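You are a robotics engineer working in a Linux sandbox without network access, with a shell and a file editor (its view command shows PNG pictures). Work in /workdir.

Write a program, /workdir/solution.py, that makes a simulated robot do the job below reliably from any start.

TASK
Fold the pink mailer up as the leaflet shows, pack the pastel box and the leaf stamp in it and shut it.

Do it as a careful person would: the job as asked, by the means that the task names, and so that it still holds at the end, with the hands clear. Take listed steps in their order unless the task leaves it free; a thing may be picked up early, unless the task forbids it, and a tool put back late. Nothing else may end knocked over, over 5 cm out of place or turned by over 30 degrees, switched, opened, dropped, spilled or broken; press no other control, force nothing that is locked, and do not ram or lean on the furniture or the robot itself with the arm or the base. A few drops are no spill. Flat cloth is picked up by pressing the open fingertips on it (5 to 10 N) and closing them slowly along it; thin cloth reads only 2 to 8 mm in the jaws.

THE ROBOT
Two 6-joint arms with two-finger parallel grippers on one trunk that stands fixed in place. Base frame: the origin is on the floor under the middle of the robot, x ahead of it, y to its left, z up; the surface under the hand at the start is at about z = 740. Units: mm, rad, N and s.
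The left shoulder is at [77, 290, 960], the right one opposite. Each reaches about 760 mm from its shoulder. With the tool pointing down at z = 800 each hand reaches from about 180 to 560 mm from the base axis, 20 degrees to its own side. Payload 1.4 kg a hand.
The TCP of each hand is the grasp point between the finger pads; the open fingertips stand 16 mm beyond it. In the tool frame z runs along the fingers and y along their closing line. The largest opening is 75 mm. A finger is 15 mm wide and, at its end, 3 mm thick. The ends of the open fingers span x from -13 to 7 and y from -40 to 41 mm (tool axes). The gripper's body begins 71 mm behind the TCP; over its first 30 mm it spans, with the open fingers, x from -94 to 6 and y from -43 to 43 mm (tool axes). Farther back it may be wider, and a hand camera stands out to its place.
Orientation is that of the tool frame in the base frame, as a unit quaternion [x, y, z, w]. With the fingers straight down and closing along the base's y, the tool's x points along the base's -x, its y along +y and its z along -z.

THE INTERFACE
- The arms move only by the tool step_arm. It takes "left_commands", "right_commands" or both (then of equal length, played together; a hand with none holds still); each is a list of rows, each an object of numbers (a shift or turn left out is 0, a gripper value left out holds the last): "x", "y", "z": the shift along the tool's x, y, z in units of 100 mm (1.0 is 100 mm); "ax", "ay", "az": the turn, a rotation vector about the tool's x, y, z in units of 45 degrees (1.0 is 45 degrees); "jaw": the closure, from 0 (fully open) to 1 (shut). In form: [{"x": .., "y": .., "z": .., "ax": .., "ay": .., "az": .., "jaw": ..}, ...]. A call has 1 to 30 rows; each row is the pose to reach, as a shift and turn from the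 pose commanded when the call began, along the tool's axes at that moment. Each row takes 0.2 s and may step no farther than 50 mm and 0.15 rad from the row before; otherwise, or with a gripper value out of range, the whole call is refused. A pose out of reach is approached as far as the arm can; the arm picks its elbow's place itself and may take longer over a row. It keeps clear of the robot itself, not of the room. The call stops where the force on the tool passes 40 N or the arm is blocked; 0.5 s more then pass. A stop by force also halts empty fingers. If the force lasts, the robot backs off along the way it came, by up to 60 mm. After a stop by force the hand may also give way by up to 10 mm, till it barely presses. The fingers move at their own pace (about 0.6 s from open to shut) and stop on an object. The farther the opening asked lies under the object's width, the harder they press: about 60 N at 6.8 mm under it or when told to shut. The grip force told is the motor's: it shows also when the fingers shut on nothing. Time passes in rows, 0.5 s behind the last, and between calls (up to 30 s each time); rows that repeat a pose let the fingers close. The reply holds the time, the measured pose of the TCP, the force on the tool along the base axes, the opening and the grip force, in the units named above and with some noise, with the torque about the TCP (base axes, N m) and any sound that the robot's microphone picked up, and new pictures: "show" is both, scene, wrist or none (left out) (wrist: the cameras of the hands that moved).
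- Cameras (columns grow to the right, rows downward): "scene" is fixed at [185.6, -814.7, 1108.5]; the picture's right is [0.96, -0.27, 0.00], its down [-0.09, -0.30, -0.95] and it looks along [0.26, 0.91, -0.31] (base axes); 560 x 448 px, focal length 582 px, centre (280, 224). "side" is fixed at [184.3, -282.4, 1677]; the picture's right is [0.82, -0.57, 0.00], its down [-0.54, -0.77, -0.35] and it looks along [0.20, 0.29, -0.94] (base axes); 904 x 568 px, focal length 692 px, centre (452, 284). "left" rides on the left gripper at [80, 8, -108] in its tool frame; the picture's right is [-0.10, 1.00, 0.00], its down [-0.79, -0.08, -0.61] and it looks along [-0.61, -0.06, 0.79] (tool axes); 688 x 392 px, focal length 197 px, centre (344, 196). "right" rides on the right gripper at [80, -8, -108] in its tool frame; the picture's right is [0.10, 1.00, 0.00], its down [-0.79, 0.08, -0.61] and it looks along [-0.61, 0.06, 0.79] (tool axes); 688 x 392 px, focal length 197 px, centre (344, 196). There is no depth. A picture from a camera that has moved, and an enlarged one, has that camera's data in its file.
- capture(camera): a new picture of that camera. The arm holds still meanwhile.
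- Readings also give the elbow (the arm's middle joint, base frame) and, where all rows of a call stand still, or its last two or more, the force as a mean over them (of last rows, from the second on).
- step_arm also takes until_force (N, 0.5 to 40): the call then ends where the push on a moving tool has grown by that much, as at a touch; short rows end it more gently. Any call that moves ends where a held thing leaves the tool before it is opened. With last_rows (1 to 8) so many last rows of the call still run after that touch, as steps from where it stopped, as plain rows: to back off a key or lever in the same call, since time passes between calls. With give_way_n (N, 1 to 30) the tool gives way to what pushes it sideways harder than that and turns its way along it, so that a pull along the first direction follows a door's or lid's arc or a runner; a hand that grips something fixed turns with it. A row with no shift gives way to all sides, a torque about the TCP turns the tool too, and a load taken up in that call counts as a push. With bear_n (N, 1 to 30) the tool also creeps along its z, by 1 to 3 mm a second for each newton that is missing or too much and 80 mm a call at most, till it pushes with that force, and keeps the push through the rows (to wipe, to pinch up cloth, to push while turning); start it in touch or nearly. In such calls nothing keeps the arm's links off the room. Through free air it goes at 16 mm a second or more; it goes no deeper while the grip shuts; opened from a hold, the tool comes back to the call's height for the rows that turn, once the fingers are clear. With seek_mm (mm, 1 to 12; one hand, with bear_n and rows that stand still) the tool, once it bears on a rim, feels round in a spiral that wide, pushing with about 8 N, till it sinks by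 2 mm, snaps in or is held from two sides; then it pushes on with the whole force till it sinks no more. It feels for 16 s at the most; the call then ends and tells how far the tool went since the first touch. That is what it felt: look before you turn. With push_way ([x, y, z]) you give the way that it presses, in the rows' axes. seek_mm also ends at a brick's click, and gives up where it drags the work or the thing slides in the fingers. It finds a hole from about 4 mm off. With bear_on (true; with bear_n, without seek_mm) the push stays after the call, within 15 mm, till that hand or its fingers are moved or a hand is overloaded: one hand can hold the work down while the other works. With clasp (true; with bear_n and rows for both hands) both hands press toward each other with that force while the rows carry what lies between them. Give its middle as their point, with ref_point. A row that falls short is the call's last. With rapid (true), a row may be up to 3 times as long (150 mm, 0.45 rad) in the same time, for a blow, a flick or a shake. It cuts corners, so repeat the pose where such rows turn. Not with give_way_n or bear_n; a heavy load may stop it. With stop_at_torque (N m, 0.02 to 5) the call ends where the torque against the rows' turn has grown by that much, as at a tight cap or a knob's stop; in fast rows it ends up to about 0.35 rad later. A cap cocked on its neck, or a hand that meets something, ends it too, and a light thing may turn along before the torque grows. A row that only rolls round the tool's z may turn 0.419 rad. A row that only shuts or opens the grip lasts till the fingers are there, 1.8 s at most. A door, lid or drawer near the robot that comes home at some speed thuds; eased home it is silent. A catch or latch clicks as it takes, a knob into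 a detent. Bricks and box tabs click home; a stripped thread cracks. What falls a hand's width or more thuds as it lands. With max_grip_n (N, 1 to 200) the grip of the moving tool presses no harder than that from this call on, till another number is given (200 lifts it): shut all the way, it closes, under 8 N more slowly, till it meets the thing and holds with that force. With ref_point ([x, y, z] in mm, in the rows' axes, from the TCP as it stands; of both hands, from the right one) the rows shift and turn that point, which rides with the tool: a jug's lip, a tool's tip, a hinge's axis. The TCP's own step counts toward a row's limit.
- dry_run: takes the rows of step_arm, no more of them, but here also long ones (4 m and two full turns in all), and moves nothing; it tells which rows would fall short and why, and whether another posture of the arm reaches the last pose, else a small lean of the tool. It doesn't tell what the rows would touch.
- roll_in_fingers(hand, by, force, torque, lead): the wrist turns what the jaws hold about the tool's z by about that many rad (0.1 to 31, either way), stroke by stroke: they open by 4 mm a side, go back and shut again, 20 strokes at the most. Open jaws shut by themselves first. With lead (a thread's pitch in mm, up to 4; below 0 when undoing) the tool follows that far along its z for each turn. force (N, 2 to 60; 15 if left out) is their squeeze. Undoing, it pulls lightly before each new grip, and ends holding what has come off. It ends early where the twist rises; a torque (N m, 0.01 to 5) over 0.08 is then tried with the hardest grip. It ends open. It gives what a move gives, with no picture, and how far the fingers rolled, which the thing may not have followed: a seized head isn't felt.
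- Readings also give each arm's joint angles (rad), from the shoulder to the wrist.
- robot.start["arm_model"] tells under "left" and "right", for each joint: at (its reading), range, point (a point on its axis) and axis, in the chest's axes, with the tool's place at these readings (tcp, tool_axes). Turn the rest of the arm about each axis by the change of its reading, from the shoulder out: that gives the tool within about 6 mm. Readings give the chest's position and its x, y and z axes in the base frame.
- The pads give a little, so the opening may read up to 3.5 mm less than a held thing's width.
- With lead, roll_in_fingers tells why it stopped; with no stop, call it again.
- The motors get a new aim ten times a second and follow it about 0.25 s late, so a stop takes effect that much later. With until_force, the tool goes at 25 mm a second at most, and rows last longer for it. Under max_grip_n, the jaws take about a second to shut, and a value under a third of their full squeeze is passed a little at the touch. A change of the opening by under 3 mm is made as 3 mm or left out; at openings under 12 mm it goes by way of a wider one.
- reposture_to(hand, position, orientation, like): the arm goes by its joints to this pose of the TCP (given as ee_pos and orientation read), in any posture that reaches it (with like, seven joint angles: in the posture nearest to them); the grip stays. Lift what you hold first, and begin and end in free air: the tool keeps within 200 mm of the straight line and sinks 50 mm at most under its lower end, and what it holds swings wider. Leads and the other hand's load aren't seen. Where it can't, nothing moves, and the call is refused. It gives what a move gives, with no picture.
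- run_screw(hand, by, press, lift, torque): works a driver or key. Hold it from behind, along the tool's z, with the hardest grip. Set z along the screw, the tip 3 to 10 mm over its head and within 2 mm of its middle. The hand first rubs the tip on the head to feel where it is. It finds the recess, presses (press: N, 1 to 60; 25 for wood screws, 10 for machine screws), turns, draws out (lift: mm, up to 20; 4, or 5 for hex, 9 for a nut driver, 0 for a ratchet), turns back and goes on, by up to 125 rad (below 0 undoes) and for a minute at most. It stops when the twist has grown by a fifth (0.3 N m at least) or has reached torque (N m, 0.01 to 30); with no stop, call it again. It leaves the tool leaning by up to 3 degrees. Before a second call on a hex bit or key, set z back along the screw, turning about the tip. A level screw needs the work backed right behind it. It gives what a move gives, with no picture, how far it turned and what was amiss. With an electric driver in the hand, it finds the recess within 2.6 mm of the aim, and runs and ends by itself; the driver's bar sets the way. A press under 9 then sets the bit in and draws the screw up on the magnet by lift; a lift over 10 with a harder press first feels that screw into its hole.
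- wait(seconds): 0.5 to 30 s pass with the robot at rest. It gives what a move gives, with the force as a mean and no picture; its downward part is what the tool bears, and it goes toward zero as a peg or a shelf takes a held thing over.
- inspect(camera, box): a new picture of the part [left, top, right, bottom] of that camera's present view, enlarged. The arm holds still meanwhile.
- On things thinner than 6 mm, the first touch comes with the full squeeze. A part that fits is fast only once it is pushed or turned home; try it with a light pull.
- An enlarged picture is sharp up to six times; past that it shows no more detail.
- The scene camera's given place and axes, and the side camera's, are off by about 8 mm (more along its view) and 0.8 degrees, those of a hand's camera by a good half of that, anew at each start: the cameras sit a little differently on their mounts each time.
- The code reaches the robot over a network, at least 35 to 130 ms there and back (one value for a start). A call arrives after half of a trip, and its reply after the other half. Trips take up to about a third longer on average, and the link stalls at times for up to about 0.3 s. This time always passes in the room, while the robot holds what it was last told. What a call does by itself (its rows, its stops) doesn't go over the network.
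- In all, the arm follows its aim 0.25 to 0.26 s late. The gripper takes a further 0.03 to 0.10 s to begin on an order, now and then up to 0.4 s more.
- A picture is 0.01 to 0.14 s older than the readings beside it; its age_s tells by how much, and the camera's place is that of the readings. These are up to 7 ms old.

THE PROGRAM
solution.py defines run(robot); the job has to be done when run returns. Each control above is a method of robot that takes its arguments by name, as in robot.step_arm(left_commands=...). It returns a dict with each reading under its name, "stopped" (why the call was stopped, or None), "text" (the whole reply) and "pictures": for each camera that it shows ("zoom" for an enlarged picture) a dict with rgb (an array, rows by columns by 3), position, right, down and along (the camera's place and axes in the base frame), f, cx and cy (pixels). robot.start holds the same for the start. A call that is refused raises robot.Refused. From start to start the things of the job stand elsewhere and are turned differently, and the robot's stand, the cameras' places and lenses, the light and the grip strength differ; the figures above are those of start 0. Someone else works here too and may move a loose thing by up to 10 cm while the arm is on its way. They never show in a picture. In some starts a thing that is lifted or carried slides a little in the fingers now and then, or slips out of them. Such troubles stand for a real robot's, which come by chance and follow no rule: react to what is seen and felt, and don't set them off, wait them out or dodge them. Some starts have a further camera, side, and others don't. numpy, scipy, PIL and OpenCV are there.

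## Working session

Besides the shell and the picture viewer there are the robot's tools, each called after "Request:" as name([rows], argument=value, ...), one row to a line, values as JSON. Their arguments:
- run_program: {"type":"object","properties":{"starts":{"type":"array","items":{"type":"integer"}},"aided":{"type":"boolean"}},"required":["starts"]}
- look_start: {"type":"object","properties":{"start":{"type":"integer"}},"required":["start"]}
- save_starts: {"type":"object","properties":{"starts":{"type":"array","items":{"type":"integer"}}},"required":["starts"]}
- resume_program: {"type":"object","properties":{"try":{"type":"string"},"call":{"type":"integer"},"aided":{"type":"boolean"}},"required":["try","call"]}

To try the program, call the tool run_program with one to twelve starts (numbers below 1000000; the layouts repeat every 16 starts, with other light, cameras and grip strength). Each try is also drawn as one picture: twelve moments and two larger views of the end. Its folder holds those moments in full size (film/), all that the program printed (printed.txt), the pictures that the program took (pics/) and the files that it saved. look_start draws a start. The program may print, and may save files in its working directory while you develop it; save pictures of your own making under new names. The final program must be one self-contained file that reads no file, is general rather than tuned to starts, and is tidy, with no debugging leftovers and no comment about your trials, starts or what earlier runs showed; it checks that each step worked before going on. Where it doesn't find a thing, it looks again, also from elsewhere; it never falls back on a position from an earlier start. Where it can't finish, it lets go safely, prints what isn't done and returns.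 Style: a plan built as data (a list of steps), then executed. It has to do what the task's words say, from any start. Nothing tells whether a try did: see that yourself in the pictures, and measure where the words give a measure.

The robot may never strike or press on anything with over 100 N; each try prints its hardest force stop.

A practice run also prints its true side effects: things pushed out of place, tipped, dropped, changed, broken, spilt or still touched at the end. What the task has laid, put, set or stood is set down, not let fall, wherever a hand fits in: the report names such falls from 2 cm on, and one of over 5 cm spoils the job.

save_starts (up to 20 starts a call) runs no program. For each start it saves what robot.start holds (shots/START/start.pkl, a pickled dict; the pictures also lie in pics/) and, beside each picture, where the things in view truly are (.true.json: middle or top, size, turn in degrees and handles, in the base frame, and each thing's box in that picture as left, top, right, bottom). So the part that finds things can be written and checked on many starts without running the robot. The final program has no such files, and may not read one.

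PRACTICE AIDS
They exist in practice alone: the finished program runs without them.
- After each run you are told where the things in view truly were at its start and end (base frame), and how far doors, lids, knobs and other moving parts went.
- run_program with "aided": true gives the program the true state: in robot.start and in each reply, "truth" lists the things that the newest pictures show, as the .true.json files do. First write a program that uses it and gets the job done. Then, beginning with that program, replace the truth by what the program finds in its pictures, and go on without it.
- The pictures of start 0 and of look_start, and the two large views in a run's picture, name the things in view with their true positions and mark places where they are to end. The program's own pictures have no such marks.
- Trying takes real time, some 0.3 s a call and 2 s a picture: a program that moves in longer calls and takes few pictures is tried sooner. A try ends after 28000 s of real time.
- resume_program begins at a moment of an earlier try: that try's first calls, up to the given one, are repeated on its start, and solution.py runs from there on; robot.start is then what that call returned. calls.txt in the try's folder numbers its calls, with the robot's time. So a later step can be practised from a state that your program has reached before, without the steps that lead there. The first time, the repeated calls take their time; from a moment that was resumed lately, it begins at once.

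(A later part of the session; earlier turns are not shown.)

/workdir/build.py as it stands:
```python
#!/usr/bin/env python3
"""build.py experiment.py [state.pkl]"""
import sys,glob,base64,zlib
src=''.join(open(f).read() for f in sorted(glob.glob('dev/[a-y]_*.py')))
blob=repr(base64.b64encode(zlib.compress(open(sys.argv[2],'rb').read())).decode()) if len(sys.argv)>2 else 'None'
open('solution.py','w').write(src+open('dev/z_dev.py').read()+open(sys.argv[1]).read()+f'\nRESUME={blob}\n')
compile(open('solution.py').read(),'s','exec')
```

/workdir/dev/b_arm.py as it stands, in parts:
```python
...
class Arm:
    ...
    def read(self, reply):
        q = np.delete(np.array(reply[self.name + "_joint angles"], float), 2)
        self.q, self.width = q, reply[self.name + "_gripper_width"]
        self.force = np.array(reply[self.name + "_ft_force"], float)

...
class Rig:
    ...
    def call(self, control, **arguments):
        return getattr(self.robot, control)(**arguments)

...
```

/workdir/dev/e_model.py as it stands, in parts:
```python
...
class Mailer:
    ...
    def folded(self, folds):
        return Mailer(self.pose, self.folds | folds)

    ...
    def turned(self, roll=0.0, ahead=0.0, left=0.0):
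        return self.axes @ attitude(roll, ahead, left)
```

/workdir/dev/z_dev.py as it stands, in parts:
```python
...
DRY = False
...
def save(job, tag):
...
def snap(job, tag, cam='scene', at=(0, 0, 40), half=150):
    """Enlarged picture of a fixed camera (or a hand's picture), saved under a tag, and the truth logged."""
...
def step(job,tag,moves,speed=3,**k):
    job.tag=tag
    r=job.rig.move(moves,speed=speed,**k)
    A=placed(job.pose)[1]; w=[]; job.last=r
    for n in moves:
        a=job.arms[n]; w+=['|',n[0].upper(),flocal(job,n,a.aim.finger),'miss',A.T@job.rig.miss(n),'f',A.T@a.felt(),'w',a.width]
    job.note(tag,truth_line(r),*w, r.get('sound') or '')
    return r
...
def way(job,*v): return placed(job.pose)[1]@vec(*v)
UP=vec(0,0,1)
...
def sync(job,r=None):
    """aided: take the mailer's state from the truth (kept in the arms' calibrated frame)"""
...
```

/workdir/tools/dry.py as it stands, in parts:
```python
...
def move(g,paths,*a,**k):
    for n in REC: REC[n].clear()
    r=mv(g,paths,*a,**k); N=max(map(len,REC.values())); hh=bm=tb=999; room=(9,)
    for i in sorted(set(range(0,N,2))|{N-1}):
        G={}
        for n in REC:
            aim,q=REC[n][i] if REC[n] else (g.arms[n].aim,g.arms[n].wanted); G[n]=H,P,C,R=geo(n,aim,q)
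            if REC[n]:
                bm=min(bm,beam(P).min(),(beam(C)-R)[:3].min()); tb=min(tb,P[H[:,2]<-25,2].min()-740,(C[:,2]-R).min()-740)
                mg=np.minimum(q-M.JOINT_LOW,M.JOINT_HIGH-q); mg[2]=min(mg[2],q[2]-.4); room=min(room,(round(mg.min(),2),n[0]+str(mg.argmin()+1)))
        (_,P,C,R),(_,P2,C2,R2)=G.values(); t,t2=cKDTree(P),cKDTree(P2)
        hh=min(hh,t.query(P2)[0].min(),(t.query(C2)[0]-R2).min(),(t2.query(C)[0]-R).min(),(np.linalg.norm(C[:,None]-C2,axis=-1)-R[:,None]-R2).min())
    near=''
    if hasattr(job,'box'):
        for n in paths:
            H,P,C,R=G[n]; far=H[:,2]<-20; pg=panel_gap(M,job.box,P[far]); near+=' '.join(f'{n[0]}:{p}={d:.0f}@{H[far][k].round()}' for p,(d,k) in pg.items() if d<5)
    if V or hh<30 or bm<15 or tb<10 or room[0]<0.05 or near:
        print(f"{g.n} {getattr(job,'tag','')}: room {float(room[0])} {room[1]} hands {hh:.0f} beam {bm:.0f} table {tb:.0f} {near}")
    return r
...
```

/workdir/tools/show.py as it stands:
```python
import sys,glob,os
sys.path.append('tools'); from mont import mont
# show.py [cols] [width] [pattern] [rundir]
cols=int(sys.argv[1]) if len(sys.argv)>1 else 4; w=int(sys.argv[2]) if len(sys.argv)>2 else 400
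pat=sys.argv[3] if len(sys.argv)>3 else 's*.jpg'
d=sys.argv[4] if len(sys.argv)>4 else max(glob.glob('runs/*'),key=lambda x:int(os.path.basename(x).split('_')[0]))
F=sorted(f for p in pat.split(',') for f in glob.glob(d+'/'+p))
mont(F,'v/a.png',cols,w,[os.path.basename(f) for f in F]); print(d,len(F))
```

Request:
resume_program(try="034_start3", call=123, aided=true)

```text
start 3: the program ran to its end; ended at 538 s after 22 calls; force stops 0; side effects: swap box is still touched; picture: runs/036_start3/film.png
truly, at the start (base frame, mm): pink mailer middle [375.0, -65.0, 741.0], turned -95.0 degrees; pastel box middle [371.0, 290.0, 749.0], turned -29.0 degrees; pink mailer inside top [379.0, -66.0, 743.0], turned -95.0 degrees; leaf stamp middle [412.0, -328.0, 749.0], turned -77.0 degrees; pink mailer right wall top middle [363.0, -218.0, 741.0], turned to -0.0 degrees (shut 90.0, open 0.0); pink mailer right outer wall middle [365.0, -184.0, 741.0], turned to -0.0 degrees (shut 90.0, open 0.0); pink mailer right inner wall middle [360.0, -251.0, 741.0], turned to -0.0 degrees (shut 90.0, open 0.0); pink mailer right front ear middle [286.0, -166.0, 741.0], turned to -0.0 degrees (shut 90.0, open 0.0); pink mailer left front ear middle [303.0, 48.0, 741.0], turned to -0.0 degrees (shut 90.0, open 0.0); pink mailer left inner wall middle [389.0, 120.0, 741.0], turned to -0.0 degrees (shut 90.0, open 0.0); pink mailer left wall top middle [387.0, 87.0, 741.0], turned to -0.0 degrees (shut 90.0, open 0.0); pink mailer left outer wall middle [384.0, 53.0, 741.0], turned to -0.0 degrees (shut 90.0, open 0.0); pink mailer right back ear middle [447.0, -179.0, 741.0], turned to 0.0 degrees (shut 90.0, open 0.0); pink mailer front wall middle [293.0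, -59.0, 741.0], turned to 0.0 degrees (shut 90.0, open 0.0); pink mailer left back ear middle [463.0, 35.0, 741.0], turned to 0.0 degrees (shut 90.0, open 0.0); pink mailer back wall middle [457.0, -72.0, 741.0], turned to -0.0 degrees (shut 90.0, open 0.0)
truly, at the end (base frame, mm): pink mailer middle [392.0, -27.0, 741.0], turned -91.0 degrees; pastel box middle [371.0, 290.0, 749.0], turned -29.0 degrees; pink mailer inside top [396.0, -27.0, 743.0], turned -91.0 degrees; leaf stamp middle [412.0, -328.0, 749.0], turned -77.0 degrees; pink mailer left front ear middle [338.0, 81.0, 770.0], turned to -1.4 degrees (shut 90.0, open 0.0); pink mailer front wall middle [336.0, -26.0, 771.0], turned to 81.4 degrees (shut 90.0, open 0.0); pink mailer left outer wall middle [394.0, 92.0, 742.0], turned to 0.6 degrees (shut 90.0, open 0.0); pink mailer left wall top middle [395.0, 126.0, 742.0], turned to -0.0 degrees (shut 90.0, open 0.0); pink mailer left inner wall middle [395.0, 158.0, 742.0], turned to -0.0 degrees (shut 90.0, open 0.0); pink mailer left back ear middle [472.0, 79.0, 753.0], turned to 0.4 degrees (shut 90.0, open 0.0); pink mailer back wall middle [471.0, -29.0, 754.0], turned to 23.3 degrees (shut 90.0, open 0.0); pink mailer right inner wall middle [388.0, -213.0, 742.0], turned to -0.0 degrees (shut 90.0, open 0.0); pink mailer right front ear middle [334.0, -134.0, 770.0], turned to -0.2 degrees (shut 90.0, open 0.0); pink mailer right wall top middle [389.0, -180.0, 742.0], turned to -0.0 degrees (shut 90.0, open 0.0); pink mailer right back ear middle [468.0, -136.0, 753.0], turned to 0.9 degrees (shut 90.0, open 0.0); pink mailer right outer wall middle [390.0, -146.0, 742.0], turned to 0.5 degrees (shut 90.0, open 0.0)
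truly, parts that move: pink mailer right wall top turns from 90 (shut) to 0 (open) degrees: -0 at the start, -0 to -0 on the way, -0 at the end; pink mailer right outer wall turns from 90 (shut) to 0 (open) degrees: -0 at the start, -0 to 2.6 on the way, 0.5 at the end; pink mailer right inner wall turns from 90 (shut) to 0 (open) degrees: -0 at the start, -0 to -0 on the way, -0 at the end; pink mailer right front ear turns from 90 (shut) to 0 (open) degrees: -0 at the start, -1 to -0 on the way, -0.2 at the end; pink mailer left front ear turns from 90 (shut) to 0 (open) degrees: -0 at the start, -1.4 to -0 on the way, -1.4 at the end; pink mailer left inner wall turns from 90 (shut) to 0 (open) degrees: -0 at the start, -0 to -0 on the way, -0 at the end; pink mailer left wall top turns from 90 (shut) to 0 (open) degrees: -0 at the start, -0 to -0 on the way, -0 at the end; pink mailer left outer wall turns from 90 (shut) to 0 (open) degrees: -0 at the start, -0 to 1.5 on the way, 0.6 at the end
```

```bash
cd /workdir && cut -c1-230 runs/036_start3/log.txt | sed 's/[lr]fe=-[01].[0-9] //g'; python3 tools/show.py 2 500
```

```text
[126] shut M389,-26,742 -1 t0 F=89.7 | L [-50.6  49.3   7.7] miss [ 1.  -0.7  0.6] f [-0.2  0.1 -0.4] w 2.2 
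[127] pin M389,-26,742 -1 t0 F=89.6 | R [ 73.1 -58.1   4.1] miss [-4.9 -3.1 -1.9] f [  0.2   0.3 -14.2] w 31.0 
[128] lift15 M391,-26,755 -1 t14 B=13.9 F=81.2 rbe=0.7 ro=2.2 rw=0.6 | L [-46.8  49.4  32.6] miss [-0.1 -0.6 -1. ] f [0.  0.3 0.4] w 2.2 
[129] lift30 M395,-26,765 -1 t25 B=25.0 F=75.7 rbe=0.9 ro=2.6 rw=0.7 | L [-39.1  49.5  52.3] miss [-4.1 -0.5 -5.6] f [0.3 1.5 3. ] w 2.2 
[130] lift45 M401,-25,775 -1 t38 B=38.0 F=69.0 rbe=1.0 ro=2.5 rw=0.7 | L [-24.2  50.   72.3] miss [-6.7 -0.  -6.1] f [0.9 0.8 1.6] w 2.2 
[131] lift60 M410,-25,783 -2 t51 B=50.7 F=62.6 rbe=1.0 ro=2.5 rw=0.7 | L [-6.1 49.4 88.1] miss [-11.   -0.6  -5.6] f [1.7 0.9 1.7] w 2.2 
[132] lift M410,-25,783 -2 t51 B=50.7 F=62.6 rbe=1.0 ro=2.5 rw=0.7 | L [-6.1 49.4 88.1] R [ 74.1 -57.6   5.1]
[134] ease M399,-24,769 -2 t32 B=31.8 F=69.6 rbe=1.0 ro=2.5 rw=0.7 | L [-30.   51.2  62. ] miss [ 1.9  1.2 -0.3] f [-0.2 -0.6 -1.1] w 2.2 
[135] off M398,-25,769 -1 t31 B=30.4 F=70.7 rbe=1.0 ro=0.7 | R [  49.4 -220.3  129.9] miss [-0.6 -0.3 -0.1] f [0.1 0.  0.4] w 31.0 
[136] lower M388,-28,742 -1 t0 B=23.8 F=89.7 rbe=1.0 ro=0.7 | L [-51.6  48.4   8. ] miss [ 0.  -1.6  0.9] f [0.1 0.3 0.1] w 2.2 
[137] over0 M388,-28,742 -1 t0 B=23.8 F=89.9 rbe=1.0 ro=0.7 | L [-51.3  48.8   7.1] miss [ 0.3 -1.2  0. ] f [-0.3  0.8 -6.2] w 2.2 
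[138] over20 M388,-28,741 -1 t0 B=23.8 F=108.8 rbe=1.0 ro=0.7 | L [-49.9  48.9   5.6] miss [-0.2 -1.1 -1.1] f [ 0.2  0.8 -6.1] w 2.2 
[139] over35 M389,-28,742 -2 t0 B=23.6 F=120.5 rbe=1.0 ro=0.6 | L [-47.   49.1   6.9] miss [ 1.4 -0.9  0.8] f [ 0.8  0.8 -4.6] w 2.6 
[140] over46 M390,-28,749 -2 t8 B=23.6 F=123.3 lo=1.5 rbe=1.0 ro=0.6 | L [-43.8  48.2  19. ] miss [ 3.8 -1.8 13.7] f [ 1.2 -0.6 -7. ] w 2.6 
[141] over50 M391,-28,751 -1 t11 B=23.6 F=124.1 lo=1.5 rbe=1.0 ro=0.6 | L [-41.8  47.6  23.3] miss [ 5.5 -2.4 18.3] f [ 1.3 -1.2 -8.1] w 2.6 
[142] over M391,-28,751 -1 t11 B=23.6 F=124.1 lo=1.5 rbe=1.0 ro=0.6 | L [-41.8  47.6  23.3] R [  50.2 -220.7  130.5]
[144] back M391,-27,742 -1 t0 B=23.6 F=84.3 lo=0.9 rbe=0.9 ro=0.6 | L [-50.   49.7   7.3] miss [ 2.1 -0.3  0.2] f [-0.6  0.5 -6.4] w 2.2 
[145] open M392,-27,741 -1 t0 B=23.3 F=81.4 lo=0.6 rbe=0.9 ro=0.5 | L [-57.1  52.9   4.7] miss [-5.   2.9 -2.3] f [ 0.2  0.1 -7.3] w 30.1 
runs/036_start3 2
```

View /workdir/v/a.png

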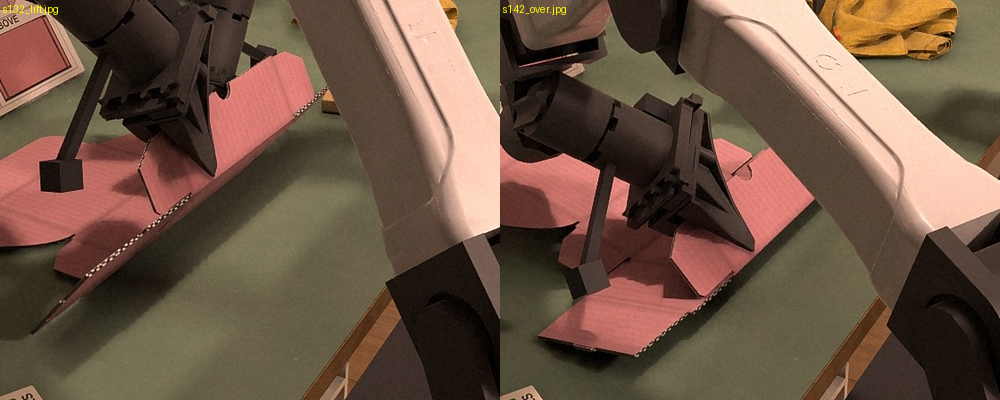

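```bash
cd /workdir && cat >> dev/z_dev.py <<'E'

def about(aim,point,axis,angle,turn=None):
    Q=rot(axis*angle*DEG); T=Q if turn is None else rot(axis*turn*DEG)
    return Aim(point+Q@(aim.p-point),T@aim.R)
Z=np.zeros(3)
E
cat > ex/24.py <<'E'
def experiment(job):
    g=job.rig; b=sync(job)
    g.move({'left':[Aim(push=Z),Aim(b.at(-55,70,90))]}); b=sync(job)
    step(job,'hold',{'left':[Aim(b.at(5,20,90),b.turned(-90,12,-30),44),Aim(b.at(5,20,30)),Aim(b.at(5,20,8)),Aim(push=-UP*20)]},speed=15); b=sync(job)
    R=b.turned(0,15,66)
    step(job,'rod',{'right':[Aim(b.at(110,-190,110),R,0),Aim(b.at(138,-165,25)),Aim(b.at(138,-100,12))]},speed=25)
    snap(job,'rod',half=220)
    def rod(a,r=95,v=-85):
        off=np.interp(a,[25,60,90],[20,14,7])
        return Aim(b.folded({'back':a}).at(51.6+r,v,-off,'back'),b.turned(0,np.interp(a,[30,90],[15,0]),np.interp(a,[30,90],[66,52])))
    for a in (30,45,60,75,90,105,115):
        job.box=b.folded({'back':a})
        step(job,f'a{a}',{'right':rod(a)},speed=8)
        if a==60: snap(job,'a60',half=220)
    snap(job,'up',half=220)
    save(job,'b105')
    g.call('wait',seconds=8)
    step(job,'ret',{'right':[rod(a) for a in (90,75,60,45)]},speed=12)
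    save(job,'b60')
E
./build.py ex/24.py runs/036_start3/st_fb_145.pkl && python3 tools/dry.py | cut -c1-200
```

```text
148 hold: room 0.91 l3 hands 157 beam 139 table 22 l:front=5@[  6. -46. -78.]
149 rod: room 0.34 r4 hands 154 beam 213 table 5 
151 a30: room 0.43 r5 hands 146 beam 246 table 10 r:right wing=-1@[  6.   9. -27.]
152 a45: room 0.45 r5 hands 130 beam 241 table 32 r:right wing=-1@[  6.  -0. -36.]
153 a60: room 0.49 r5 hands 108 beam 229 table 63 r:right wing=-1@[-11.  17. -48.]
155 a75: room 0.54 r5 hands 86 beam 212 table 86 r:right wing=-1@[  6.   8. -24.]
156 a90: room 0.6 r5 hands 69 beam 192 table 100 r:right wing=1@[  6.  -7. -21.]
157 a105: room 0.64 r5 hands 61 beam 167 table 105 r:right wing=3@[  6.  -7. -21.]
158 a115: room 0.64 r5 hands 60 beam 151 table 101 r:right wing=5@[  6.  -7. -21.]
dry ok 161
```

Request:
resume_program(try="036_start3", call=145, aided=true)

```text
start 3: the program ran to its end; ended at 573 s after 16 calls; force stops 0; side effects: swap box is still touched; picture: runs/037_start3/film.png
truly, at the start (base frame, mm): pink mailer middle [375.0, -65.0, 741.0], turned -95.0 degrees; pastel box middle [371.0, 290.0, 749.0], turned -29.0 degrees; pink mailer inside top [379.0, -66.0, 743.0], turned -95.0 degrees; leaf stamp middle [412.0, -328.0, 749.0], turned -77.0 degrees; pink mailer right wall top middle [363.0, -218.0, 741.0], turned to -0.0 degrees (shut 90.0, open 0.0); pink mailer right outer wall middle [365.0, -184.0, 741.0], turned to -0.0 degrees (shut 90.0, open 0.0); pink mailer right inner wall middle [360.0, -251.0, 741.0], turned to -0.0 degrees (shut 90.0, open 0.0); pink mailer right front ear middle [286.0, -166.0, 741.0], turned to -0.0 degrees (shut 90.0, open 0.0); pink mailer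 left front ear middle [303.0, 48.0, 741.0], turned to -0.0 degrees (shut 90.0, open 0.0); pink mailer left inner wall middle [389.0, 120.0, 741.0], turned to -0.0 degrees (shut 90.0, open 0.0); pink mailer left wall top middle [387.0, 87.0, 741.0], turned to -0.0 degrees (shut 90.0, open 0.0); pink mailer left outer wall middle [384.0, 53.0, 741.0], turned to -0.0 degrees (shut 90.0, open 0.0); pink mailer right back ear middle [447.0, -179.0, 741.0], turned to 0.0 degrees (shut 90.0, open 0.0); pink mailer front wall middle [293.0, -59.0, 741.0], turned to 0.0 degrees (shut 90.0, open 0.0); pink mailer left back ear middle [463.0, 35.0, 741.0], turned to 0.0 degrees (shut 90.0, open 0.0); pink mailer back wall middle [457.0, -72.0, 741.0], turned to -0.0 degrees (shut 90.0, open 0.0)
truly, at the end (base frame, mm): pink mailer middle [430.0, -30.0, 746.0], turned -88.0 degrees; pastel box middle [371.0, 290.0, 749.0], turned -29.0 degrees; pink mailer inside top [435.0, -30.0, 747.0], turned -88.0 degrees; leaf stamp middle [412.0, -328.0, 749.0], turned -77.0 degrees; pink mailer front wall middle [375.0, -32.0, 780.0], turned to 78.5 degrees (shut 90.0, open 0.0); pink mailer right lid wing middle [592.0, -122.0, 773.0], turned to 1.3 degrees (shut 90.0, open 0.0); pink mailer right back ear middle [514.0, -134.0, 750.0], turned to 0.9 degrees (shut 90.0, open 0.0); pink mailer left front ear middle [370.0, 75.0, 778.0], turned to -1.4 degrees (shut 90.0, open 0.0); pink mailer left outer wall middle [425.0, 89.0, 746.0], turned to 0.3 degrees (shut 90.0, open 0.0); pink mailer left wall top middle [424.0, 123.0, 746.0], turned to -0.0 degrees (shut 90.0, open 0.0); pink mailer back wall middle [511.0, -26.0, 750.0], turned to 21.0 degrees (shut 90.0, open 0.0);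 pink mailer lid middle [588.0, -23.0, 773.0], turned to -0.7 degrees (shut 90.0, open 0.0); pink mailer right outer wall middle [436.0, -149.0, 746.0], turned to 0.2 degrees (shut 90.0, open 0.0); pink mailer right wall top middle [437.0, -183.0, 746.0], turned to -0.1 degrees (shut 90.0, open 0.0); pink mailer left back ear middle [505.0, 81.0, 750.0], turned to 0.4 degrees (shut 90.0, open 0.0); pink mailer right front ear middle [380.0, -140.0, 778.0], turned to -0.2 degrees (shut 90.0, open 0.0)
truly, parts that move: pink mailer right wall top turns from 90 (shut) to 0 (open) degrees: -0 at the start, -0.1 to -0 on the way, -0.1 at the end; pink mailer right outer wall turns from 90 (shut) to 0 (open) degrees: -0 at the start, -0 to 2.6 on the way, 0.2 at the end; pink mailer right inner wall turns from 90 (shut) to 0 (open) degrees: -0 at the start, -0 to -0 on the way, -0 at the end; pink mailer right front ear turns from 90 (shut) to 0 (open) degrees: -0 at the start, -1 to -0 on the way, -0.2 at the end; pink mailer left front ear turns from 90 (shut) to 0 (open) degrees: -0 at the start, -1.4 to -0 on the way, -1.4 at the end; pink mailer left inner wall turns from 90 (shut) to 0 (open) degrees: -0 at the start, -0 to -0 on the way, -0 at the end; pink mailer left wall top turns from 90 (shut) to 0 (open) degrees: -0 at the start, -0 to -0 on the way, -0 at the end; pink mailer left outer wall turns from 90 (shut) to 0 (open) degrees: -0 at the start, -0 to 1.5 on the way, 0.3 at the end
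```

```bash
cd /workdir && cut -c1-230 runs/037_start3/log.txt | sed -E 's/ [a-zA-Z]+=-?[01]\.[0-9]//g'; python3 tools/show.py 3 420
```

```text
[148] hold M431,-44,745 -2 t4 B=22.4 F=78.4 | L [-3.5 25.   2.8] miss [-8.5  5.  -5.2] f [  0.8  -0.4 -19.9] w 43.8 
[149] rod M431,-44,745 -2 t4 B=22.4 F=78.4 | R [ 137.5 -100.     9.7] miss [-0.5 -0.  -2.3] f [ 0.3  0.1 -0.1] w 0.0 
[150] rod M431,-44,745 -2 t4 B=22.4 F=78.4 | L [-49.   43.5   2.8] R [ 137.5 -100.     9.7]
[151] a30 M435,-36,743 2 t1 B=22.9 F=78.4 | R [144.2 -86.1  26.7] miss [ 0.  -1.1 -4.5] f [-0.7 -0.1 -0.1] w 0.0 
[152] a45 M430,-32,749 2 t7 B=23.1 F=78.4 | R [130.8 -86.1  52.6] miss [-0.8 -1.1 -3.3] f [-0.6  0.1 -0.4] w 0.0 
[153] a60 M430,-30,746 2 t5 B=21.0 F=78.5 | R [111.  -85.4  73.4] miss [-1.5 -0.4 -2.6] f [-0.6 -0.3  0.4] w 0.0 
[154] a60 M430,-30,746 2 t5 B=21.0 F=78.5 | L [-49.3  43.2   2.8] R [111.  -85.4  73.4]
[155] a75 M430,-30,746 2 t4 B=21.0 F=78.5 | R [ 84.9 -86.1  87.6] miss [-2.9 -1.1 -2.6] f [ 0.1  0.3 -0. ] w 0.0 
[156] a90 M430,-30,746 2 t4 B=21.0 F=78.5 | R [ 58.8 -85.3  94.6] miss [-1.3 -0.3 -1.9] f [0.3 0.1 0.2] w 0.0 
[157] a105 M430,-30,746 2 t4 B=21.0 F=78.5 | R [ 35.4 -86.1  93.3] miss [ 0.2 -1.1 -2.2] f [-0.5  0.1 -0.1] w 0.0 
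[158] a115 M430,-30,746 2 t4 B=21.0 F=78.5 | R [ 18.4 -85.5  89.5] miss [-0.7 -0.5 -1.7] f [-0.5 -0.2  0. ] w 0.0 
[159] up M430,-30,746 2 t4 B=21.0 F=78.5 | L [-48.7  43.9   2.8] R [ 18.4 -85.5  89.5]
[161] ret M430,-30,746 2 t4 B=21.0 F=78.5 | R [132.3 -84.7  58.4] miss [0.8 0.3 2.5] f [ 0.1 -0.1  0.4] w 0.0 
runs/037_start3 3
```

View /workdir/v/a.png

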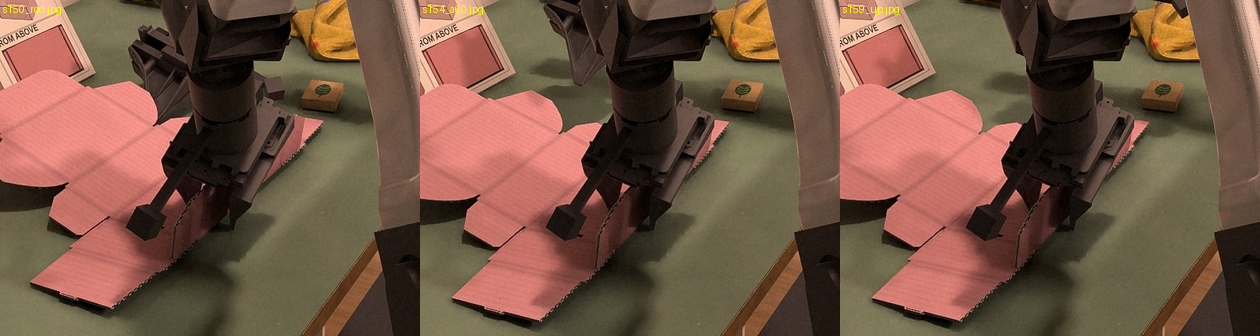

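```bash
cd /workdir && python3 - <<'E'
s=open('ex/24.py').read()
L=s.split('\n')
L=L[:2]+L[4:7]+["    step(job,'up',{'left':[Aim(push=Z),Aim(b.at(-55,70,110))]},speed=25); b=sync(job)",L[3].replace('5,20,90','5,20,110')]+L[7:]
open('ex/24.py','w').write('\n'.join(L).replace('138,-100,12','138,-100,16'))
E
./build.py ex/24.py runs/036_start3/st_fb_145.pkl && python3 tools/dry.py | cut -c1-200 | tail -1
```

```text
dry ok 161
```

Request:
resume_program(try="036_start3", call=145, aided=true)

```text
start 3: the program ran to its end; ended at 573 s after 16 calls; force stops 0; side effects: swap box is still touched; picture: runs/038_start3/film.png
truly, at the start (base frame, mm): pink mailer middle [375.0, -65.0, 741.0], turned -95.0 degrees; pastel box middle [371.0, 290.0, 749.0], turned -29.0 degrees; pink mailer inside top [379.0, -66.0, 743.0], turned -95.0 degrees; leaf stamp middle [412.0, -328.0, 749.0], turned -77.0 degrees; pink mailer right wall top middle [363.0, -218.0, 741.0], turned to -0.0 degrees (shut 90.0, open 0.0); pink mailer right outer wall middle [365.0, -184.0, 741.0], turned to -0.0 degrees (shut 90.0, open 0.0); pink mailer right inner wall middle [360.0, -251.0, 741.0], turned to -0.0 degrees (shut 90.0, open 0.0); pink mailer right front ear middle [286.0, -166.0, 741.0], turned to -0.0 degrees (shut 90.0, open 0.0); pink mailer left front ear middle [303.0, 48.0, 741.0], turned to -0.0 degrees (shut 90.0, open 0.0); pink mailer left inner wall middle [389.0, 120.0, 741.0], turned to -0.0 degrees (shut 90.0, open 0.0); pink mailer left wall top middle [387.0, 87.0, 741.0], turned to -0.0 degrees (shut 90.0, open 0.0); pink mailer left outer wall middle [384.0, 53.0, 741.0], turned to -0.0 degrees (shut 90.0, open 0.0); pink mailer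 right back ear middle [447.0, -179.0, 741.0], turned to 0.0 degrees (shut 90.0, open 0.0); pink mailer front wall middle [293.0, -59.0, 741.0], turned to 0.0 degrees (shut 90.0, open 0.0); pink mailer left back ear middle [463.0, 35.0, 741.0], turned to 0.0 degrees (shut 90.0, open 0.0); pink mailer back wall middle [457.0, -72.0, 741.0], turned to -0.0 degrees (shut 90.0, open 0.0)
truly, at the end (base frame, mm): pink mailer middle [392.0, -27.0, 741.0], turned -91.0 degrees; pastel box middle [371.0, 290.0, 749.0], turned -29.0 degrees; pink mailer inside top [396.0, -27.0, 743.0], turned -91.0 degrees; leaf stamp middle [412.0, -328.0, 749.0], turned -77.0 degrees; pink mailer right lid wing middle [510.0, -125.0, 831.0], turned to 26.8 degrees (shut 90.0, open 0.0); pink mailer front wall middle [336.0, -26.0, 771.0], turned to 81.3 degrees (shut 90.0, open 0.0); pink mailer right back ear middle [462.0, -135.0, 763.0], turned to 0.9 degrees (shut 90.0, open 0.0); pink mailer back wall middle [465.0, -28.0, 764.0], turned to 47.5 degrees (shut 90.0, open 0.0); pink mailer left outer wall middle [394.0, 92.0, 742.0], turned to 0.6 degrees (shut 90.0, open 0.0); pink mailer left front ear middle [337.0, 81.0, 770.0], turned to -1.4 degrees (shut 90.0, open 0.0); pink mailer lid middle [518.0, -28.0, 824.0], turned to 0.8 degrees (shut 90.0, open 0.0); pink mailer left back ear middle [465.0, 80.0, 763.0], turned to 0.4 degrees (shut 90.0, open 0.0); pink mailer left wall top middle [394.0, 126.0, 742.0], turned to -0.0 degrees (shut 90.0, open 0.0); pink mailer tuck flap middle [570.0, -29.0, 881.0], turned to -1.4 degrees (shut 90.0, open 0.0); pink mailer right outer wall middle [391.0, -146.0, 742.0], turned to 0.4 degrees (shut 90.0, open 0.0); pink mailer right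 front ear middle [335.0, -134.0, 770.0], turned to -0.2 degrees (shut 90.0, open 0.0)
truly, parts that move: pink mailer right wall top turns from 90 (shut) to 0 (open) degrees: -0 at the start, -0 to -0 on the way, -0 at the end; pink mailer right outer wall turns from 90 (shut) to 0 (open) degrees: -0 at the start, -0 to 0.5 on the way, 0.4 at the end; pink mailer right inner wall turns from 90 (shut) to 0 (open) degrees: -0 at the start, -0 to -0 on the way, -0 at the end; pink mailer right front ear turns from 90 (shut) to 0 (open) degrees: -0 at the start, -0.2 to -0 on the way, -0.2 at the end; pink mailer left front ear turns from 90 (shut) to 0 (open) degrees: -0 at the start, -1.4 to -0 on the way, -1.4 at the end; pink mailer left inner wall turns from 90 (shut) to 0 (open) degrees: -0 at the start, -0 to -0 on the way, -0 at the end; pink mailer left wall top turns from 90 (shut) to 0 (open) degrees: -0 at the start, -0 to -0 on the way, -0 at the end; pink mailer left outer wall turns from 90 (shut) to 0 (open) degrees: -0 at the start, -0 to 0.6 on the way, 0.6 at the end
```

```bash
cd /workdir && cat > lg <<'E'
#!/bin/bash
# log of the newest run
d=$(ls -d runs/* | sort | tail -1); cut -c1-${1:-240} $d/log.txt | sed -E 's/ [a-zA-Z]+=-?[01]\.[0-9]//g; s/\[ +/[/g; s/  +/ /g; s/,74[0-3] / /; s/ t0 / /' ; echo $d
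E
chmod +x lg; ./lg; python3 tools/show.py 3 420
```

```text
[147] rod M392,-27 -1 B=23.3 F=81.4 | R [136.6 -99.7 14.8] miss [-1.4 0.3 -1.2] f [-0.2 -0.2 -0.1] w 0.0 
[148] rod M392,-27 -1 B=23.3 F=81.4 | L [-62.6 54.9 4.7] R [136.6 -99.7 14.8]
[149] up M392,-27,744 -1 t2 B=23.3 F=81.4 | L [-56. 69.2 111.1] miss [-1. -0.8 1.1] f [0.2 0.1 -0. ] w 30.4 
[150] hold M392,-27 -1 B=23.2 F=81.3 | L [-3.2 24.7 4.8] miss [-8.2 4.7 -3.2] f [1.3 -1.1 -21.2] w 43.8 
[151] a30 M392,-27 -1 B=26.1 F=81.3 rw=4.7 | R [142.9 -93.1 20.6] miss [-1.3 -8.1 -10.5] f [0.1 2.4 0. ] w 0.0 
[152] a45 M393,-27 -1 B=35.6 F=81.3 rw=13.9 | R [128.5 -93.6 40.1] miss [-3.1 -8.6 -15.8] f [0.5 2.2 1.1] w 0.0 
[153] a60 M393,-27 0 B=45.7 F=81.3 rw=24.6 | R [110.8 -93.1 56.4] miss [-1.7 -8.1 -19.6] f [-0.5 0.8 3. ] w 0.0 
[154] a60 M393,-27 0 B=45.7 F=81.3 rw=24.7 | L [-3. 24.6 4.9] R [110.8 -93.1 56.4]
[155] a75 M393,-27 0 B=56.1 F=81.3 rw=34.0 | R [91.1 -95.1 69.8] miss [3.4 -10.1 -20.4] f [-1.6 0.7 3.5] w 0.0 
[156] a90 M393,-27 0 B=73.2 F=81.3 L=2.4 rw=34.0 | R [70.2 -96.6 83.5] miss [10.1 -11.6 -13. ] f [-2. 2.1 1.7] w 0.0 
[157] a105 M393,-27 0 B=88.2 F=81.3 L=2.4 rw=33.2 | R [50.8 -95.9 88.6] miss [15.6 -10.9 -6.8] f [-2.5 2.3 1.1] w 0.0 
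[158] a115 M393,-27 0 B=90.5 F=81.3 rw=47.4 | R [41.5 -93.8 87.5] miss [22.3 -8.8 -3.7] f [-4.1 1.2 1.3] w 0.0 
[159] up M393,-27 0 B=90.5 F=81.3 rw=47.3 | L [-2.5 25.2 4.9] R [41.5 -93.8 87.5]
[161] ret M392,-27 -1 B=47.5 F=81.3 rw=26.8 | R [131.8 -84.7 57.6] miss [0.2 0.3 1.8] f [0.7 0.1 0.5] w 0.0 
runs/038_start3
runs/038_start3 3
```

View /workdir/v/a.png

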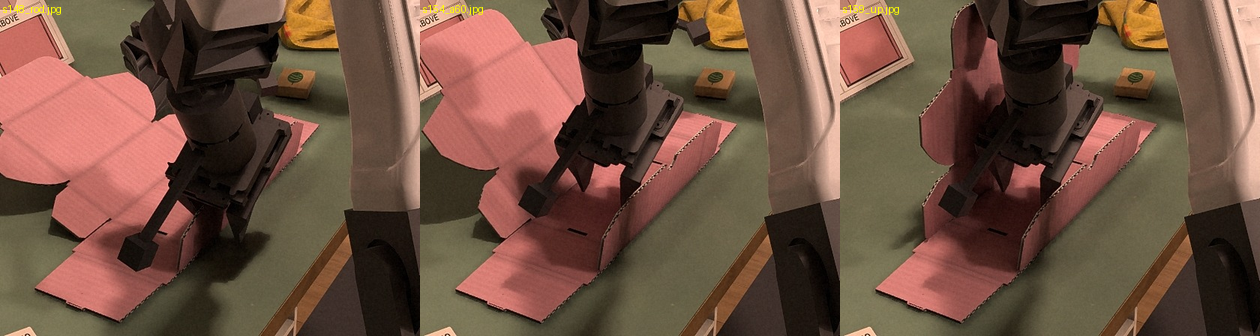

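```bash
cd /workdir && cat > ex/25.py <<'E'
def experiment(job):
    g=job.rig; b=sync(job)
    step(job,'hold',{'left':[Aim(push=Z),Aim(b.at(0,60,90)),Aim(b.at(0,150,70),b.turned(-90,0,-40),72),Aim(b.at(0,150,12)),Aim(b.at(0,150,6)),Aim(push=-UP*25)]},speed=20); b=sync(job)
    def rod(a):
        I=lambda *x: np.interp(a,[50,70,90,110,135],x)
        m=b.folded({'back':a})
        return Aim(m.at(51.6+I(105,115,130,130,120),I(-70,-55,-10,20,20),-I(10,7,5,4,4),'back'),b.turned(0,I(8,0,0,5,10),I(66,60,42,25,15)),push=m.way(0,0,1,'back')*I(1,2,2,2,2))
    for a in (50,60,70,80,90,105,120,135,145):
        job.box=b.folded({'back':min(a,135)})
        step(job,f'a{a}',{'right':rod(a)},speed=8)
        if a==70: snap(job,'a70',half=220)
    snap(job,'up',half=220)
    save(job,'b135')
    g.call('wait',seconds=10)
    step(job,'ret',{'right':[Aim(rod(a).p,rod(a).R,push=Z) for a in (120,105,90,75,65)]},speed=12)
    save(job,'b80')
E
./build.py ex/25.py runs/038_start3/st_b60_161.pkl && python3 tools/dry.py -v| cut -c1-200
```

```text
163 hold: room 0.83 l6 hands 130 beam 160 table 22 
164 a50: room 0.42 r5 hands 207 beam 248 table 59 r:right wing=-1@[-12.  12. -36.]
165 a60: room 0.43 r5 hands 193 beam 245 table 77 r:lid=2@[  6.  -0. -21.] r:right wing=-1@[  6. -19. -54.]
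166 a70: room 0.47 r5 hands 180 beam 237 table 99 r:lid=-1@[  6.  -0. -21.] r:right wing=-1@[  6. -19. -54.]
168 a80: room 0.54 r5 hands 154 beam 222 table 116 r:lid=-1@[  6. -10. -30.] r:tuck=-1@[ -2.  22. -66.] r:right wing=-1@[  6. -17. -48.]
169 a90: room 0.71 r5 hands 130 beam 207 table 134 r:lid=-1@[  6.  -7. -21.] r:tuck=-0@[  6. -21. -60.]
170 a105: room 0.8 r4 hands 107 beam 173 table 146 r:lid=2@[  6.  -7. -21.] r:tuck=4@[  6. -15. -42.]
171 a120: room 0.82 r4 hands 101 beam 135 table 135 
172 a135: room 0.87 r4 hands 98 beam 99 table 113 
173 a145: room 0.95 r4 hands 97 beam 80 table 97 r:lid=-1@[  6.  -0. -36.] r:tuck=4@[  6. -17. -48.]
176 ret: room 0.48 r5 hands 98 beam 90 table 103 
dry ok 176
```

Request:
resume_program(try="038_start3", call=161, aided=true)

```text
start 3: the program ran to its end; ended at 609 s after 15 calls; force stops 0; side effects: swap box left roll is still touched; swap box left inner is still touched; swap box left dust is still touched; picture: runs/039_start3/film.png
truly, at the start (base frame, mm): pink mailer middle [375.0, -65.0, 741.0], turned -95.0 degrees; pastel box middle [371.0, 290.0, 749.0], turned -29.0 degrees; pink mailer inside top [379.0, -66.0, 743.0], turned -95.0 degrees; leaf stamp middle [412.0, -328.0, 749.0], turned -77.0 degrees; pink mailer right wall top middle [363.0, -218.0, 741.0], turned to -0.0 degrees (shut 90.0, open 0.0); pink mailer right outer wall middle [365.0, -184.0, 741.0], turned to -0.0 degrees (shut 90.0, open 0.0); pink mailer right inner wall middle [360.0, -251.0, 741.0], turned to -0.0 degrees (shut 90.0, open 0.0); pink mailer right front ear middle [286.0, -166.0, 741.0], turned to -0.0 degrees (shut 90.0, open 0.0); pink mailer left front ear middle [303.0, 48.0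, 741.0], turned to -0.0 degrees (shut 90.0, open 0.0); pink mailer left inner wall middle [389.0, 120.0, 741.0], turned to -0.0 degrees (shut 90.0, open 0.0); pink mailer left wall top middle [387.0, 87.0, 741.0], turned to -0.0 degrees (shut 90.0, open 0.0); pink mailer left outer wall middle [384.0, 53.0, 741.0], turned to -0.0 degrees (shut 90.0, open 0.0); pink mailer right back ear middle [447.0, -179.0, 741.0], turned to 0.0 degrees (shut 90.0, open 0.0); pink mailer front wall middle [293.0, -59.0, 741.0], turned to 0.0 degrees (shut 90.0, open 0.0); pink mailer left back ear middle [463.0, 35.0, 741.0], turned to 0.0 degrees (shut 90.0, open 0.0); pink mailer back wall middle [457.0, -72.0, 741.0], turned to -0.0 degrees (shut 90.0, open 0.0)
truly, at the end (base frame, mm): pink mailer middle [391.0, -27.0, 742.0], turned -91.0 degrees; pastel box middle [371.0, 290.0, 749.0], turned -29.0 degrees; pink mailer inside top [395.0, -27.0, 743.0], turned -91.0 degrees; leaf stamp middle [412.0, -328.0, 749.0], turned -77.0 degrees; pink mailer left wall top middle [394.0, 126.0, 741.0], turned to -0.8 degrees (shut 90.0, open 0.0); pink mailer left inner wall middle [395.0, 159.0, 742.0], turned to 1.3 degrees (shut 90.0, open 0.0); pink mailer left outer wall middle [393.0, 92.0, 741.0], turned to -0.0 degrees (shut 90.0, open 0.0); pink mailer left back ear middle [439.0, 79.0, 770.0], turned to -1.2 degrees (shut 90.0, open 0.0); pink mailer left front ear middle [337.0, 82.0, 770.0], turned to -1.2 degrees (shut 90.0, open 0.0); pink mailer right lid wing middle [403.0, -125.0, 847.0], turned to 26.5 degrees (shut 90.0, open 0.0); pink mailer right back ear middle [434.0, -136.0, 770.0], turned to -1.2 degrees (shut 90.0, open 0.0); pink mailer lid middle [415.0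, -28.0, 849.0], turned to 2.7 degrees (shut 90.0, open 0.0); pink mailer left lid wing middle [425.0, 70.0, 851.0], turned to -19.0 degrees (shut 90.0, open 0.0); pink mailer back wall middle [435.0, -28.0, 771.0], turned to 102.8 degrees (shut 90.0, open 0.0); pink mailer tuck flap middle [395.0, -27.0, 923.0], turned to -1.0 degrees (shut 90.0, open 0.0); pink mailer right outer wall middle [388.0, -146.0, 742.0], turned to 0.0 degrees (shut 90.0, open 0.0)
truly, parts that move: pink mailer right wall top turns from 90 (shut) to 0 (open) degrees: -0 at the start, -0 to -0 on the way, -0 at the end; pink mailer right outer wall turns from 90 (shut) to 0 (open) degrees: -0 at the start, -0 to 0.5 on the way, 0 at the end; pink mailer right inner wall turns from 90 (shut) to 0 (open) degrees: -0 at the start, -0 to -0 on the way, -0 at the end; pink mailer right front ear turns from 90 (shut) to 0 (open) degrees: -0 at the start, -0.2 to -0 on the way, -0.2 at the end; pink mailer left front ear turns from 90 (shut) to 0 (open) degrees: -0 at the start, -1.4 to -0 on the way, -1.2 at the end; pink mailer left inner wall turns from 90 (shut) to 0 (open) degrees: -0 at the start, -0 to 2.7 on the way, 1.3 at the end; pink mailer left wall top turns from 90 (shut) to 0 (open) degrees: -0 at the start, -0.8 to 6.4 on the way, -0.8 at the end; pink mailer left outer wall turns from 90 (shut) to 0 (open) degrees: -0 at the start, -0.1 to 2.8 on the way, -0 at the end
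```

```bash
cd /workdir && ./lg; python3 tools/show.py 2 500
```

```text
[163] hold M393,-27 -1 B=47.4 rw=26.8 | L [-8.3 154.5 -1. ] miss [-8.3 4.5 -7. ] f [0.2 0.2 -22.3] w 72.0 
[164] a50 M393,-27,746 -1 t3 B=46.4 lo=2.7 rw=32.2 | R [125.1 -71.1 76.1] miss [-2.8 -1.1 1.6] f [-0.1 0.9 -0.2] w 0.0 
[165] a60 M393,-27,754 -1 t6 B=55.2 lo=2.7 lt=2.0 rw=27.2 | R [113.3 -62.2 93.9] miss [-2. 0.3 2.2] f [-1.3 0.2 -0.2] w 0.0 
[166] a70 M393,-26,759 -1 t8 B=67.6 lo=2.5 lt=3.6 rw=26.7 | R [95.3 -56. 108.1] miss [-3.6 -1. 1.4] f [-0.8 1.1 -0. ] w 0.0 
[167] a70 M393,-26,759 -1 t8 B=67.6 lo=2.5 lt=3.6 rw=26.7 | L [-9.4 154.2 -0.8] R [95.3 -56. 108.1]
[168] a80 M392,-26,762 -1 t9 B=81.9 L=2.9 lo=2.7 lt=4.6 rw=26.6 | R [72.7 -32.5 119. ] miss [-7.6 -0. -1.8] f [-0.6 0.4 0.2] w 0.0 
[169] a90 M392,-24,769 -1 t12 B=85.3 L=4.8 li=2.6 lo=2.8 lt=6.4 lw=-15.2 rw=26.6 | R [64.6 -18.4 127.6] miss [6.5 -8.4 -3.9] f [-3.1 2.4 -1.4] w 0.0 
[170] a105 M391,-27,754 -1 t5 B=101.8 F=81.2 L=3.3 li=2.7 lt=2.6 lw=-45.1 rw=26.5 | R [31.6 4.7 124.3] miss [8.1 -7.8 -4.3] f [-3.6 0.8 0.9] w 0.0 
[171] a120 M391,-27 -1 B=120.7 F=81.2 L=4.7 lw=-22.7 rw=26.5 | R [-12.4 19. 110.3] miss [-5.8 -1. -3.1] f [-1.2 -0.3 -0.6] w 0.0 
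[172] a135 M391,-27 -1 B=134.8 F=81.2 L=5.7 lw=-22.7 rw=26.5 | R [-34.7 18.4 87.1] miss [-5.3 -1.6 -3.1] f [-1. -0.3 -0.6] w 0.0 
[173] a145 M391,-27 -1 B=137.5 F=81.2 L=12.0 lbe=-3.0 lw=-22.7 rw=26.5 | R [-41.4 20.7 76.6] miss [2.2 0.7 1.8] f [-1.4 0.1 -2.5] w 0.0 
[174] up M391,-27 -1 B=137.5 F=81.2 L=12.0 lbe=-3.1 lw=-22.7 rw=26.5 | L [-9.5 154. -0.7] R [-41.4 20.7 76.6]
[176] ret M391,-27 -1 B=102.8 L=2.7 lw=-19.0 rw=26.5 | R [109.2 -57.9 101.7] miss [1.7 0.8 2.2] f [-0.8 -0.7 0.4] w 0.0 
runs/039_start3
runs/039_start3 2
```

View /workdir/v/a.png

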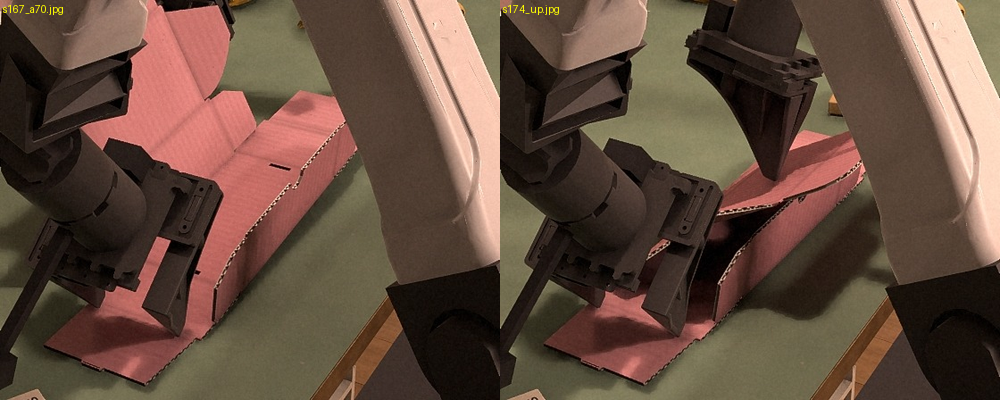

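```bash
cd /workdir && sed -i 's/        for n in paths:/        for n in REC:/' tools/dry.py && cat > ex/26.py <<'E'
def experiment(job):
    g=job.rig; b=sync(job)
    step(job,'hold',{'left':[Aim(push=Z),Aim(b.at(-5,50,90)),Aim(b.at(-10,170,110),b.turned(-20,10,-25)),Aim(b.at(-5,143,70),b.turned(90,0,-22),68),Aim(b.at(-5,143,12)),Aim(b.at(-5,143,6)),Aim(push=-UP*22)]},speed=25); b=sync(job)
    def rod(a):
        I=lambda *x: np.interp(a,[50,70,90,110,135],x)
        m=b.folded({'back':a})
        return Aim(m.at(51.6+I(105,115,130,130,120),I(-70,-55,-10,20,20),-I(10,7,5,4,4),'back'),b.turned(0,I(8,0,0,5,10),I(66,60,42,25,15)),push=m.way(0,0,1,'back')*I(1,2,2,2,2))
    for a in (50,70,90,105,120,141):
        job.box=b.folded({'back':min(a,135)})
        step(job,f'a{a}',{'right':rod(a)},speed=10)
    g.call('wait',seconds=10)
    job.box=b.folded({'back':81})
    step(job,'ret',{'right':[Aim(rod(a).p,rod(a).R,push=Z) for a in (120,105,90,75,68)]+[Aim(b.at(110,-200,130))]},speed=14)
    save(job,'b80')
    if not DRY: b=sync(job)
    else: b=job.box
    def hold(h):
        s=SIDE[h]; R=b.turned(-s*90,0,-s*35)
        step(job,'hold',{h:[Aim(b.at(0,s*120,130),R,60,Z,0),Aim(b.at(0,s*45,90)),Aim(b.at(0,s*45,15)),Aim(b.at(0,s*45,7)),Aim(push=-UP*18)]},speed=25)
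    g.move({'left':[Aim(push=Z),Aim(b.at(-10,190,110)),Aim(b.at(-10,180,130),b.turned(0,20,-30))]})
    hold('left')
    def ears(h):
        s=SIDE[h]
        for wall,k in (('front',-1),('back',1)):
            name=f'{h} {wall} ear'
            def at(e,f=1.3,up=0):
                m=job.box.folded({name:e}); I=lambda *x: np.interp(e,[0,45,90,150],x)
                R=b.turned(s*85,0,-s*20) if k<0 else b.turned(s*85,I(0,5,20,25),-s*I(32,32,28,22))
                return Aim(m.at(k*(51.6+16),s*(85+38),-I(3,4,6,5),name)+UP*up,R,0,m.way(0,0,1,name)*f)
            a=at(-20,0)
            step(job,name,{h:[Aim(a.p+b.way(0,s*50,70),a.R,0),a]},speed=30)
            for e in (45,90,125,155):
                job.box=job.box.folded({name:e})
                step(job,f'e{e}',{h:[at(e-22),at(e)]},speed=8)
            g.call('wait',seconds=3)
            job.box=job.box.folded({name:85})
            a=at(75,0)
            step(job,'ret',{h:[at(120,0),at(95,0),a,Aim(a.p+b.way(0,s*70,60))]},speed=14)
    ears('right'); snap(job,'ears',half=200)
    save(job,'re')
E
./build.py ex/26.py runs/038_start3/st_b60_161.pkl && python3 tools/dry.py | cut -c1-200
```

```text
165 a50: room 0.42 r5 hands 222 beam 248 table 60 r:right wing=-1@[-12.  12. -36.]
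166 a70: room 0.44 r5 hands 185 beam 237 table 78 r:lid=-1@[  6.  -0. -21.] r:right wing=-1@[  6. -19. -54.]
167 a90: room 0.55 r5 hands 122 beam 207 table 117 r:lid=-1@[  6.  -7. -21.] r:tuck=-0@[  6. -21. -60.]
168 a105: room 0.81 r4 hands 96 beam 173 table 146 r:lid=2@[  6.  -7. -21.] r:tuck=4@[  6. -15. -42.]
170 a141: room 0.88 r4 hands 64 beam 87 table 104 r:lid=-1@[  6.  -0. -21.]
175 right front ear: room 0.28 r4 hands 98 beam 123 table 30 r:right front ear=0@[  6.  12. -36.]
176 e45: room 0.39 r6 hands 97 beam 130 table 31 r:right front ear=-1@[  6.   7. -21.]
178 e125: room 0.26 r6 hands 59 beam 176 table 38 r:right front ear=5@[  6.  -7. -21.]
179 e155: room 0.2 r6 hands 45 beam 163 table 36 r:right front ear=2@[  6. -12. -36.]
182 right back ear: room 0.54 r6 hands 128 beam 197 table 19 r:right back ear=2@[  6. -12. -36.]
183 e45: room 0.49 r6 hands 126 beam 215 table 20 r:right back ear=2@[  6.  -7. -21.]
185 e125: room 0.21 r6 hands 59 beam 137 table 31 r:right front ear=0@[ -3. -15. -42.]
186 e155: room 0.17 r6 hands 36 beam 137 table 30 r:right front ear=5@[-17. -20. -60.]
dry ok 189
```

```bash
cd /workdir && sed -i "s/for wall,k in (('front',-1),('back',1))/for wall,k in (('back',1),('front',-1))/" ex/26.py && ./build.py ex/26.py runs/038_start3/st_b60_161.pkl && python3 tools/dry.py | cut -c1-200 | tail -8
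```

```text
170 a141: room 0.88 r4 hands 64 beam 87 table 104 r:lid=-1@[  6.  -0. -21.]
175 right back ear: room 0.22 r4 hands 128 beam 233 table 19 r:right back ear=2@[  6. -12. -36.]
176 e45: room 0.49 r6 hands 126 beam 215 table 20 r:right back ear=2@[  6.  -7. -21.]
182 right front ear: room 0.39 r6 hands 98 beam 123 table 30 r:right front ear=0@[  6.  12. -36.]
183 e45: room 0.39 r6 hands 97 beam 130 table 31 r:right front ear=-1@[  6.   7. -21.]
185 e125: room 0.26 r6 hands 59 beam 176 table 38 r:right front ear=5@[  6.  -7. -21.]
186 e155: room 0.2 r6 hands 45 beam 163 table 36 r:right front ear=2@[  6. -12. -36.]
dry ok 189
```

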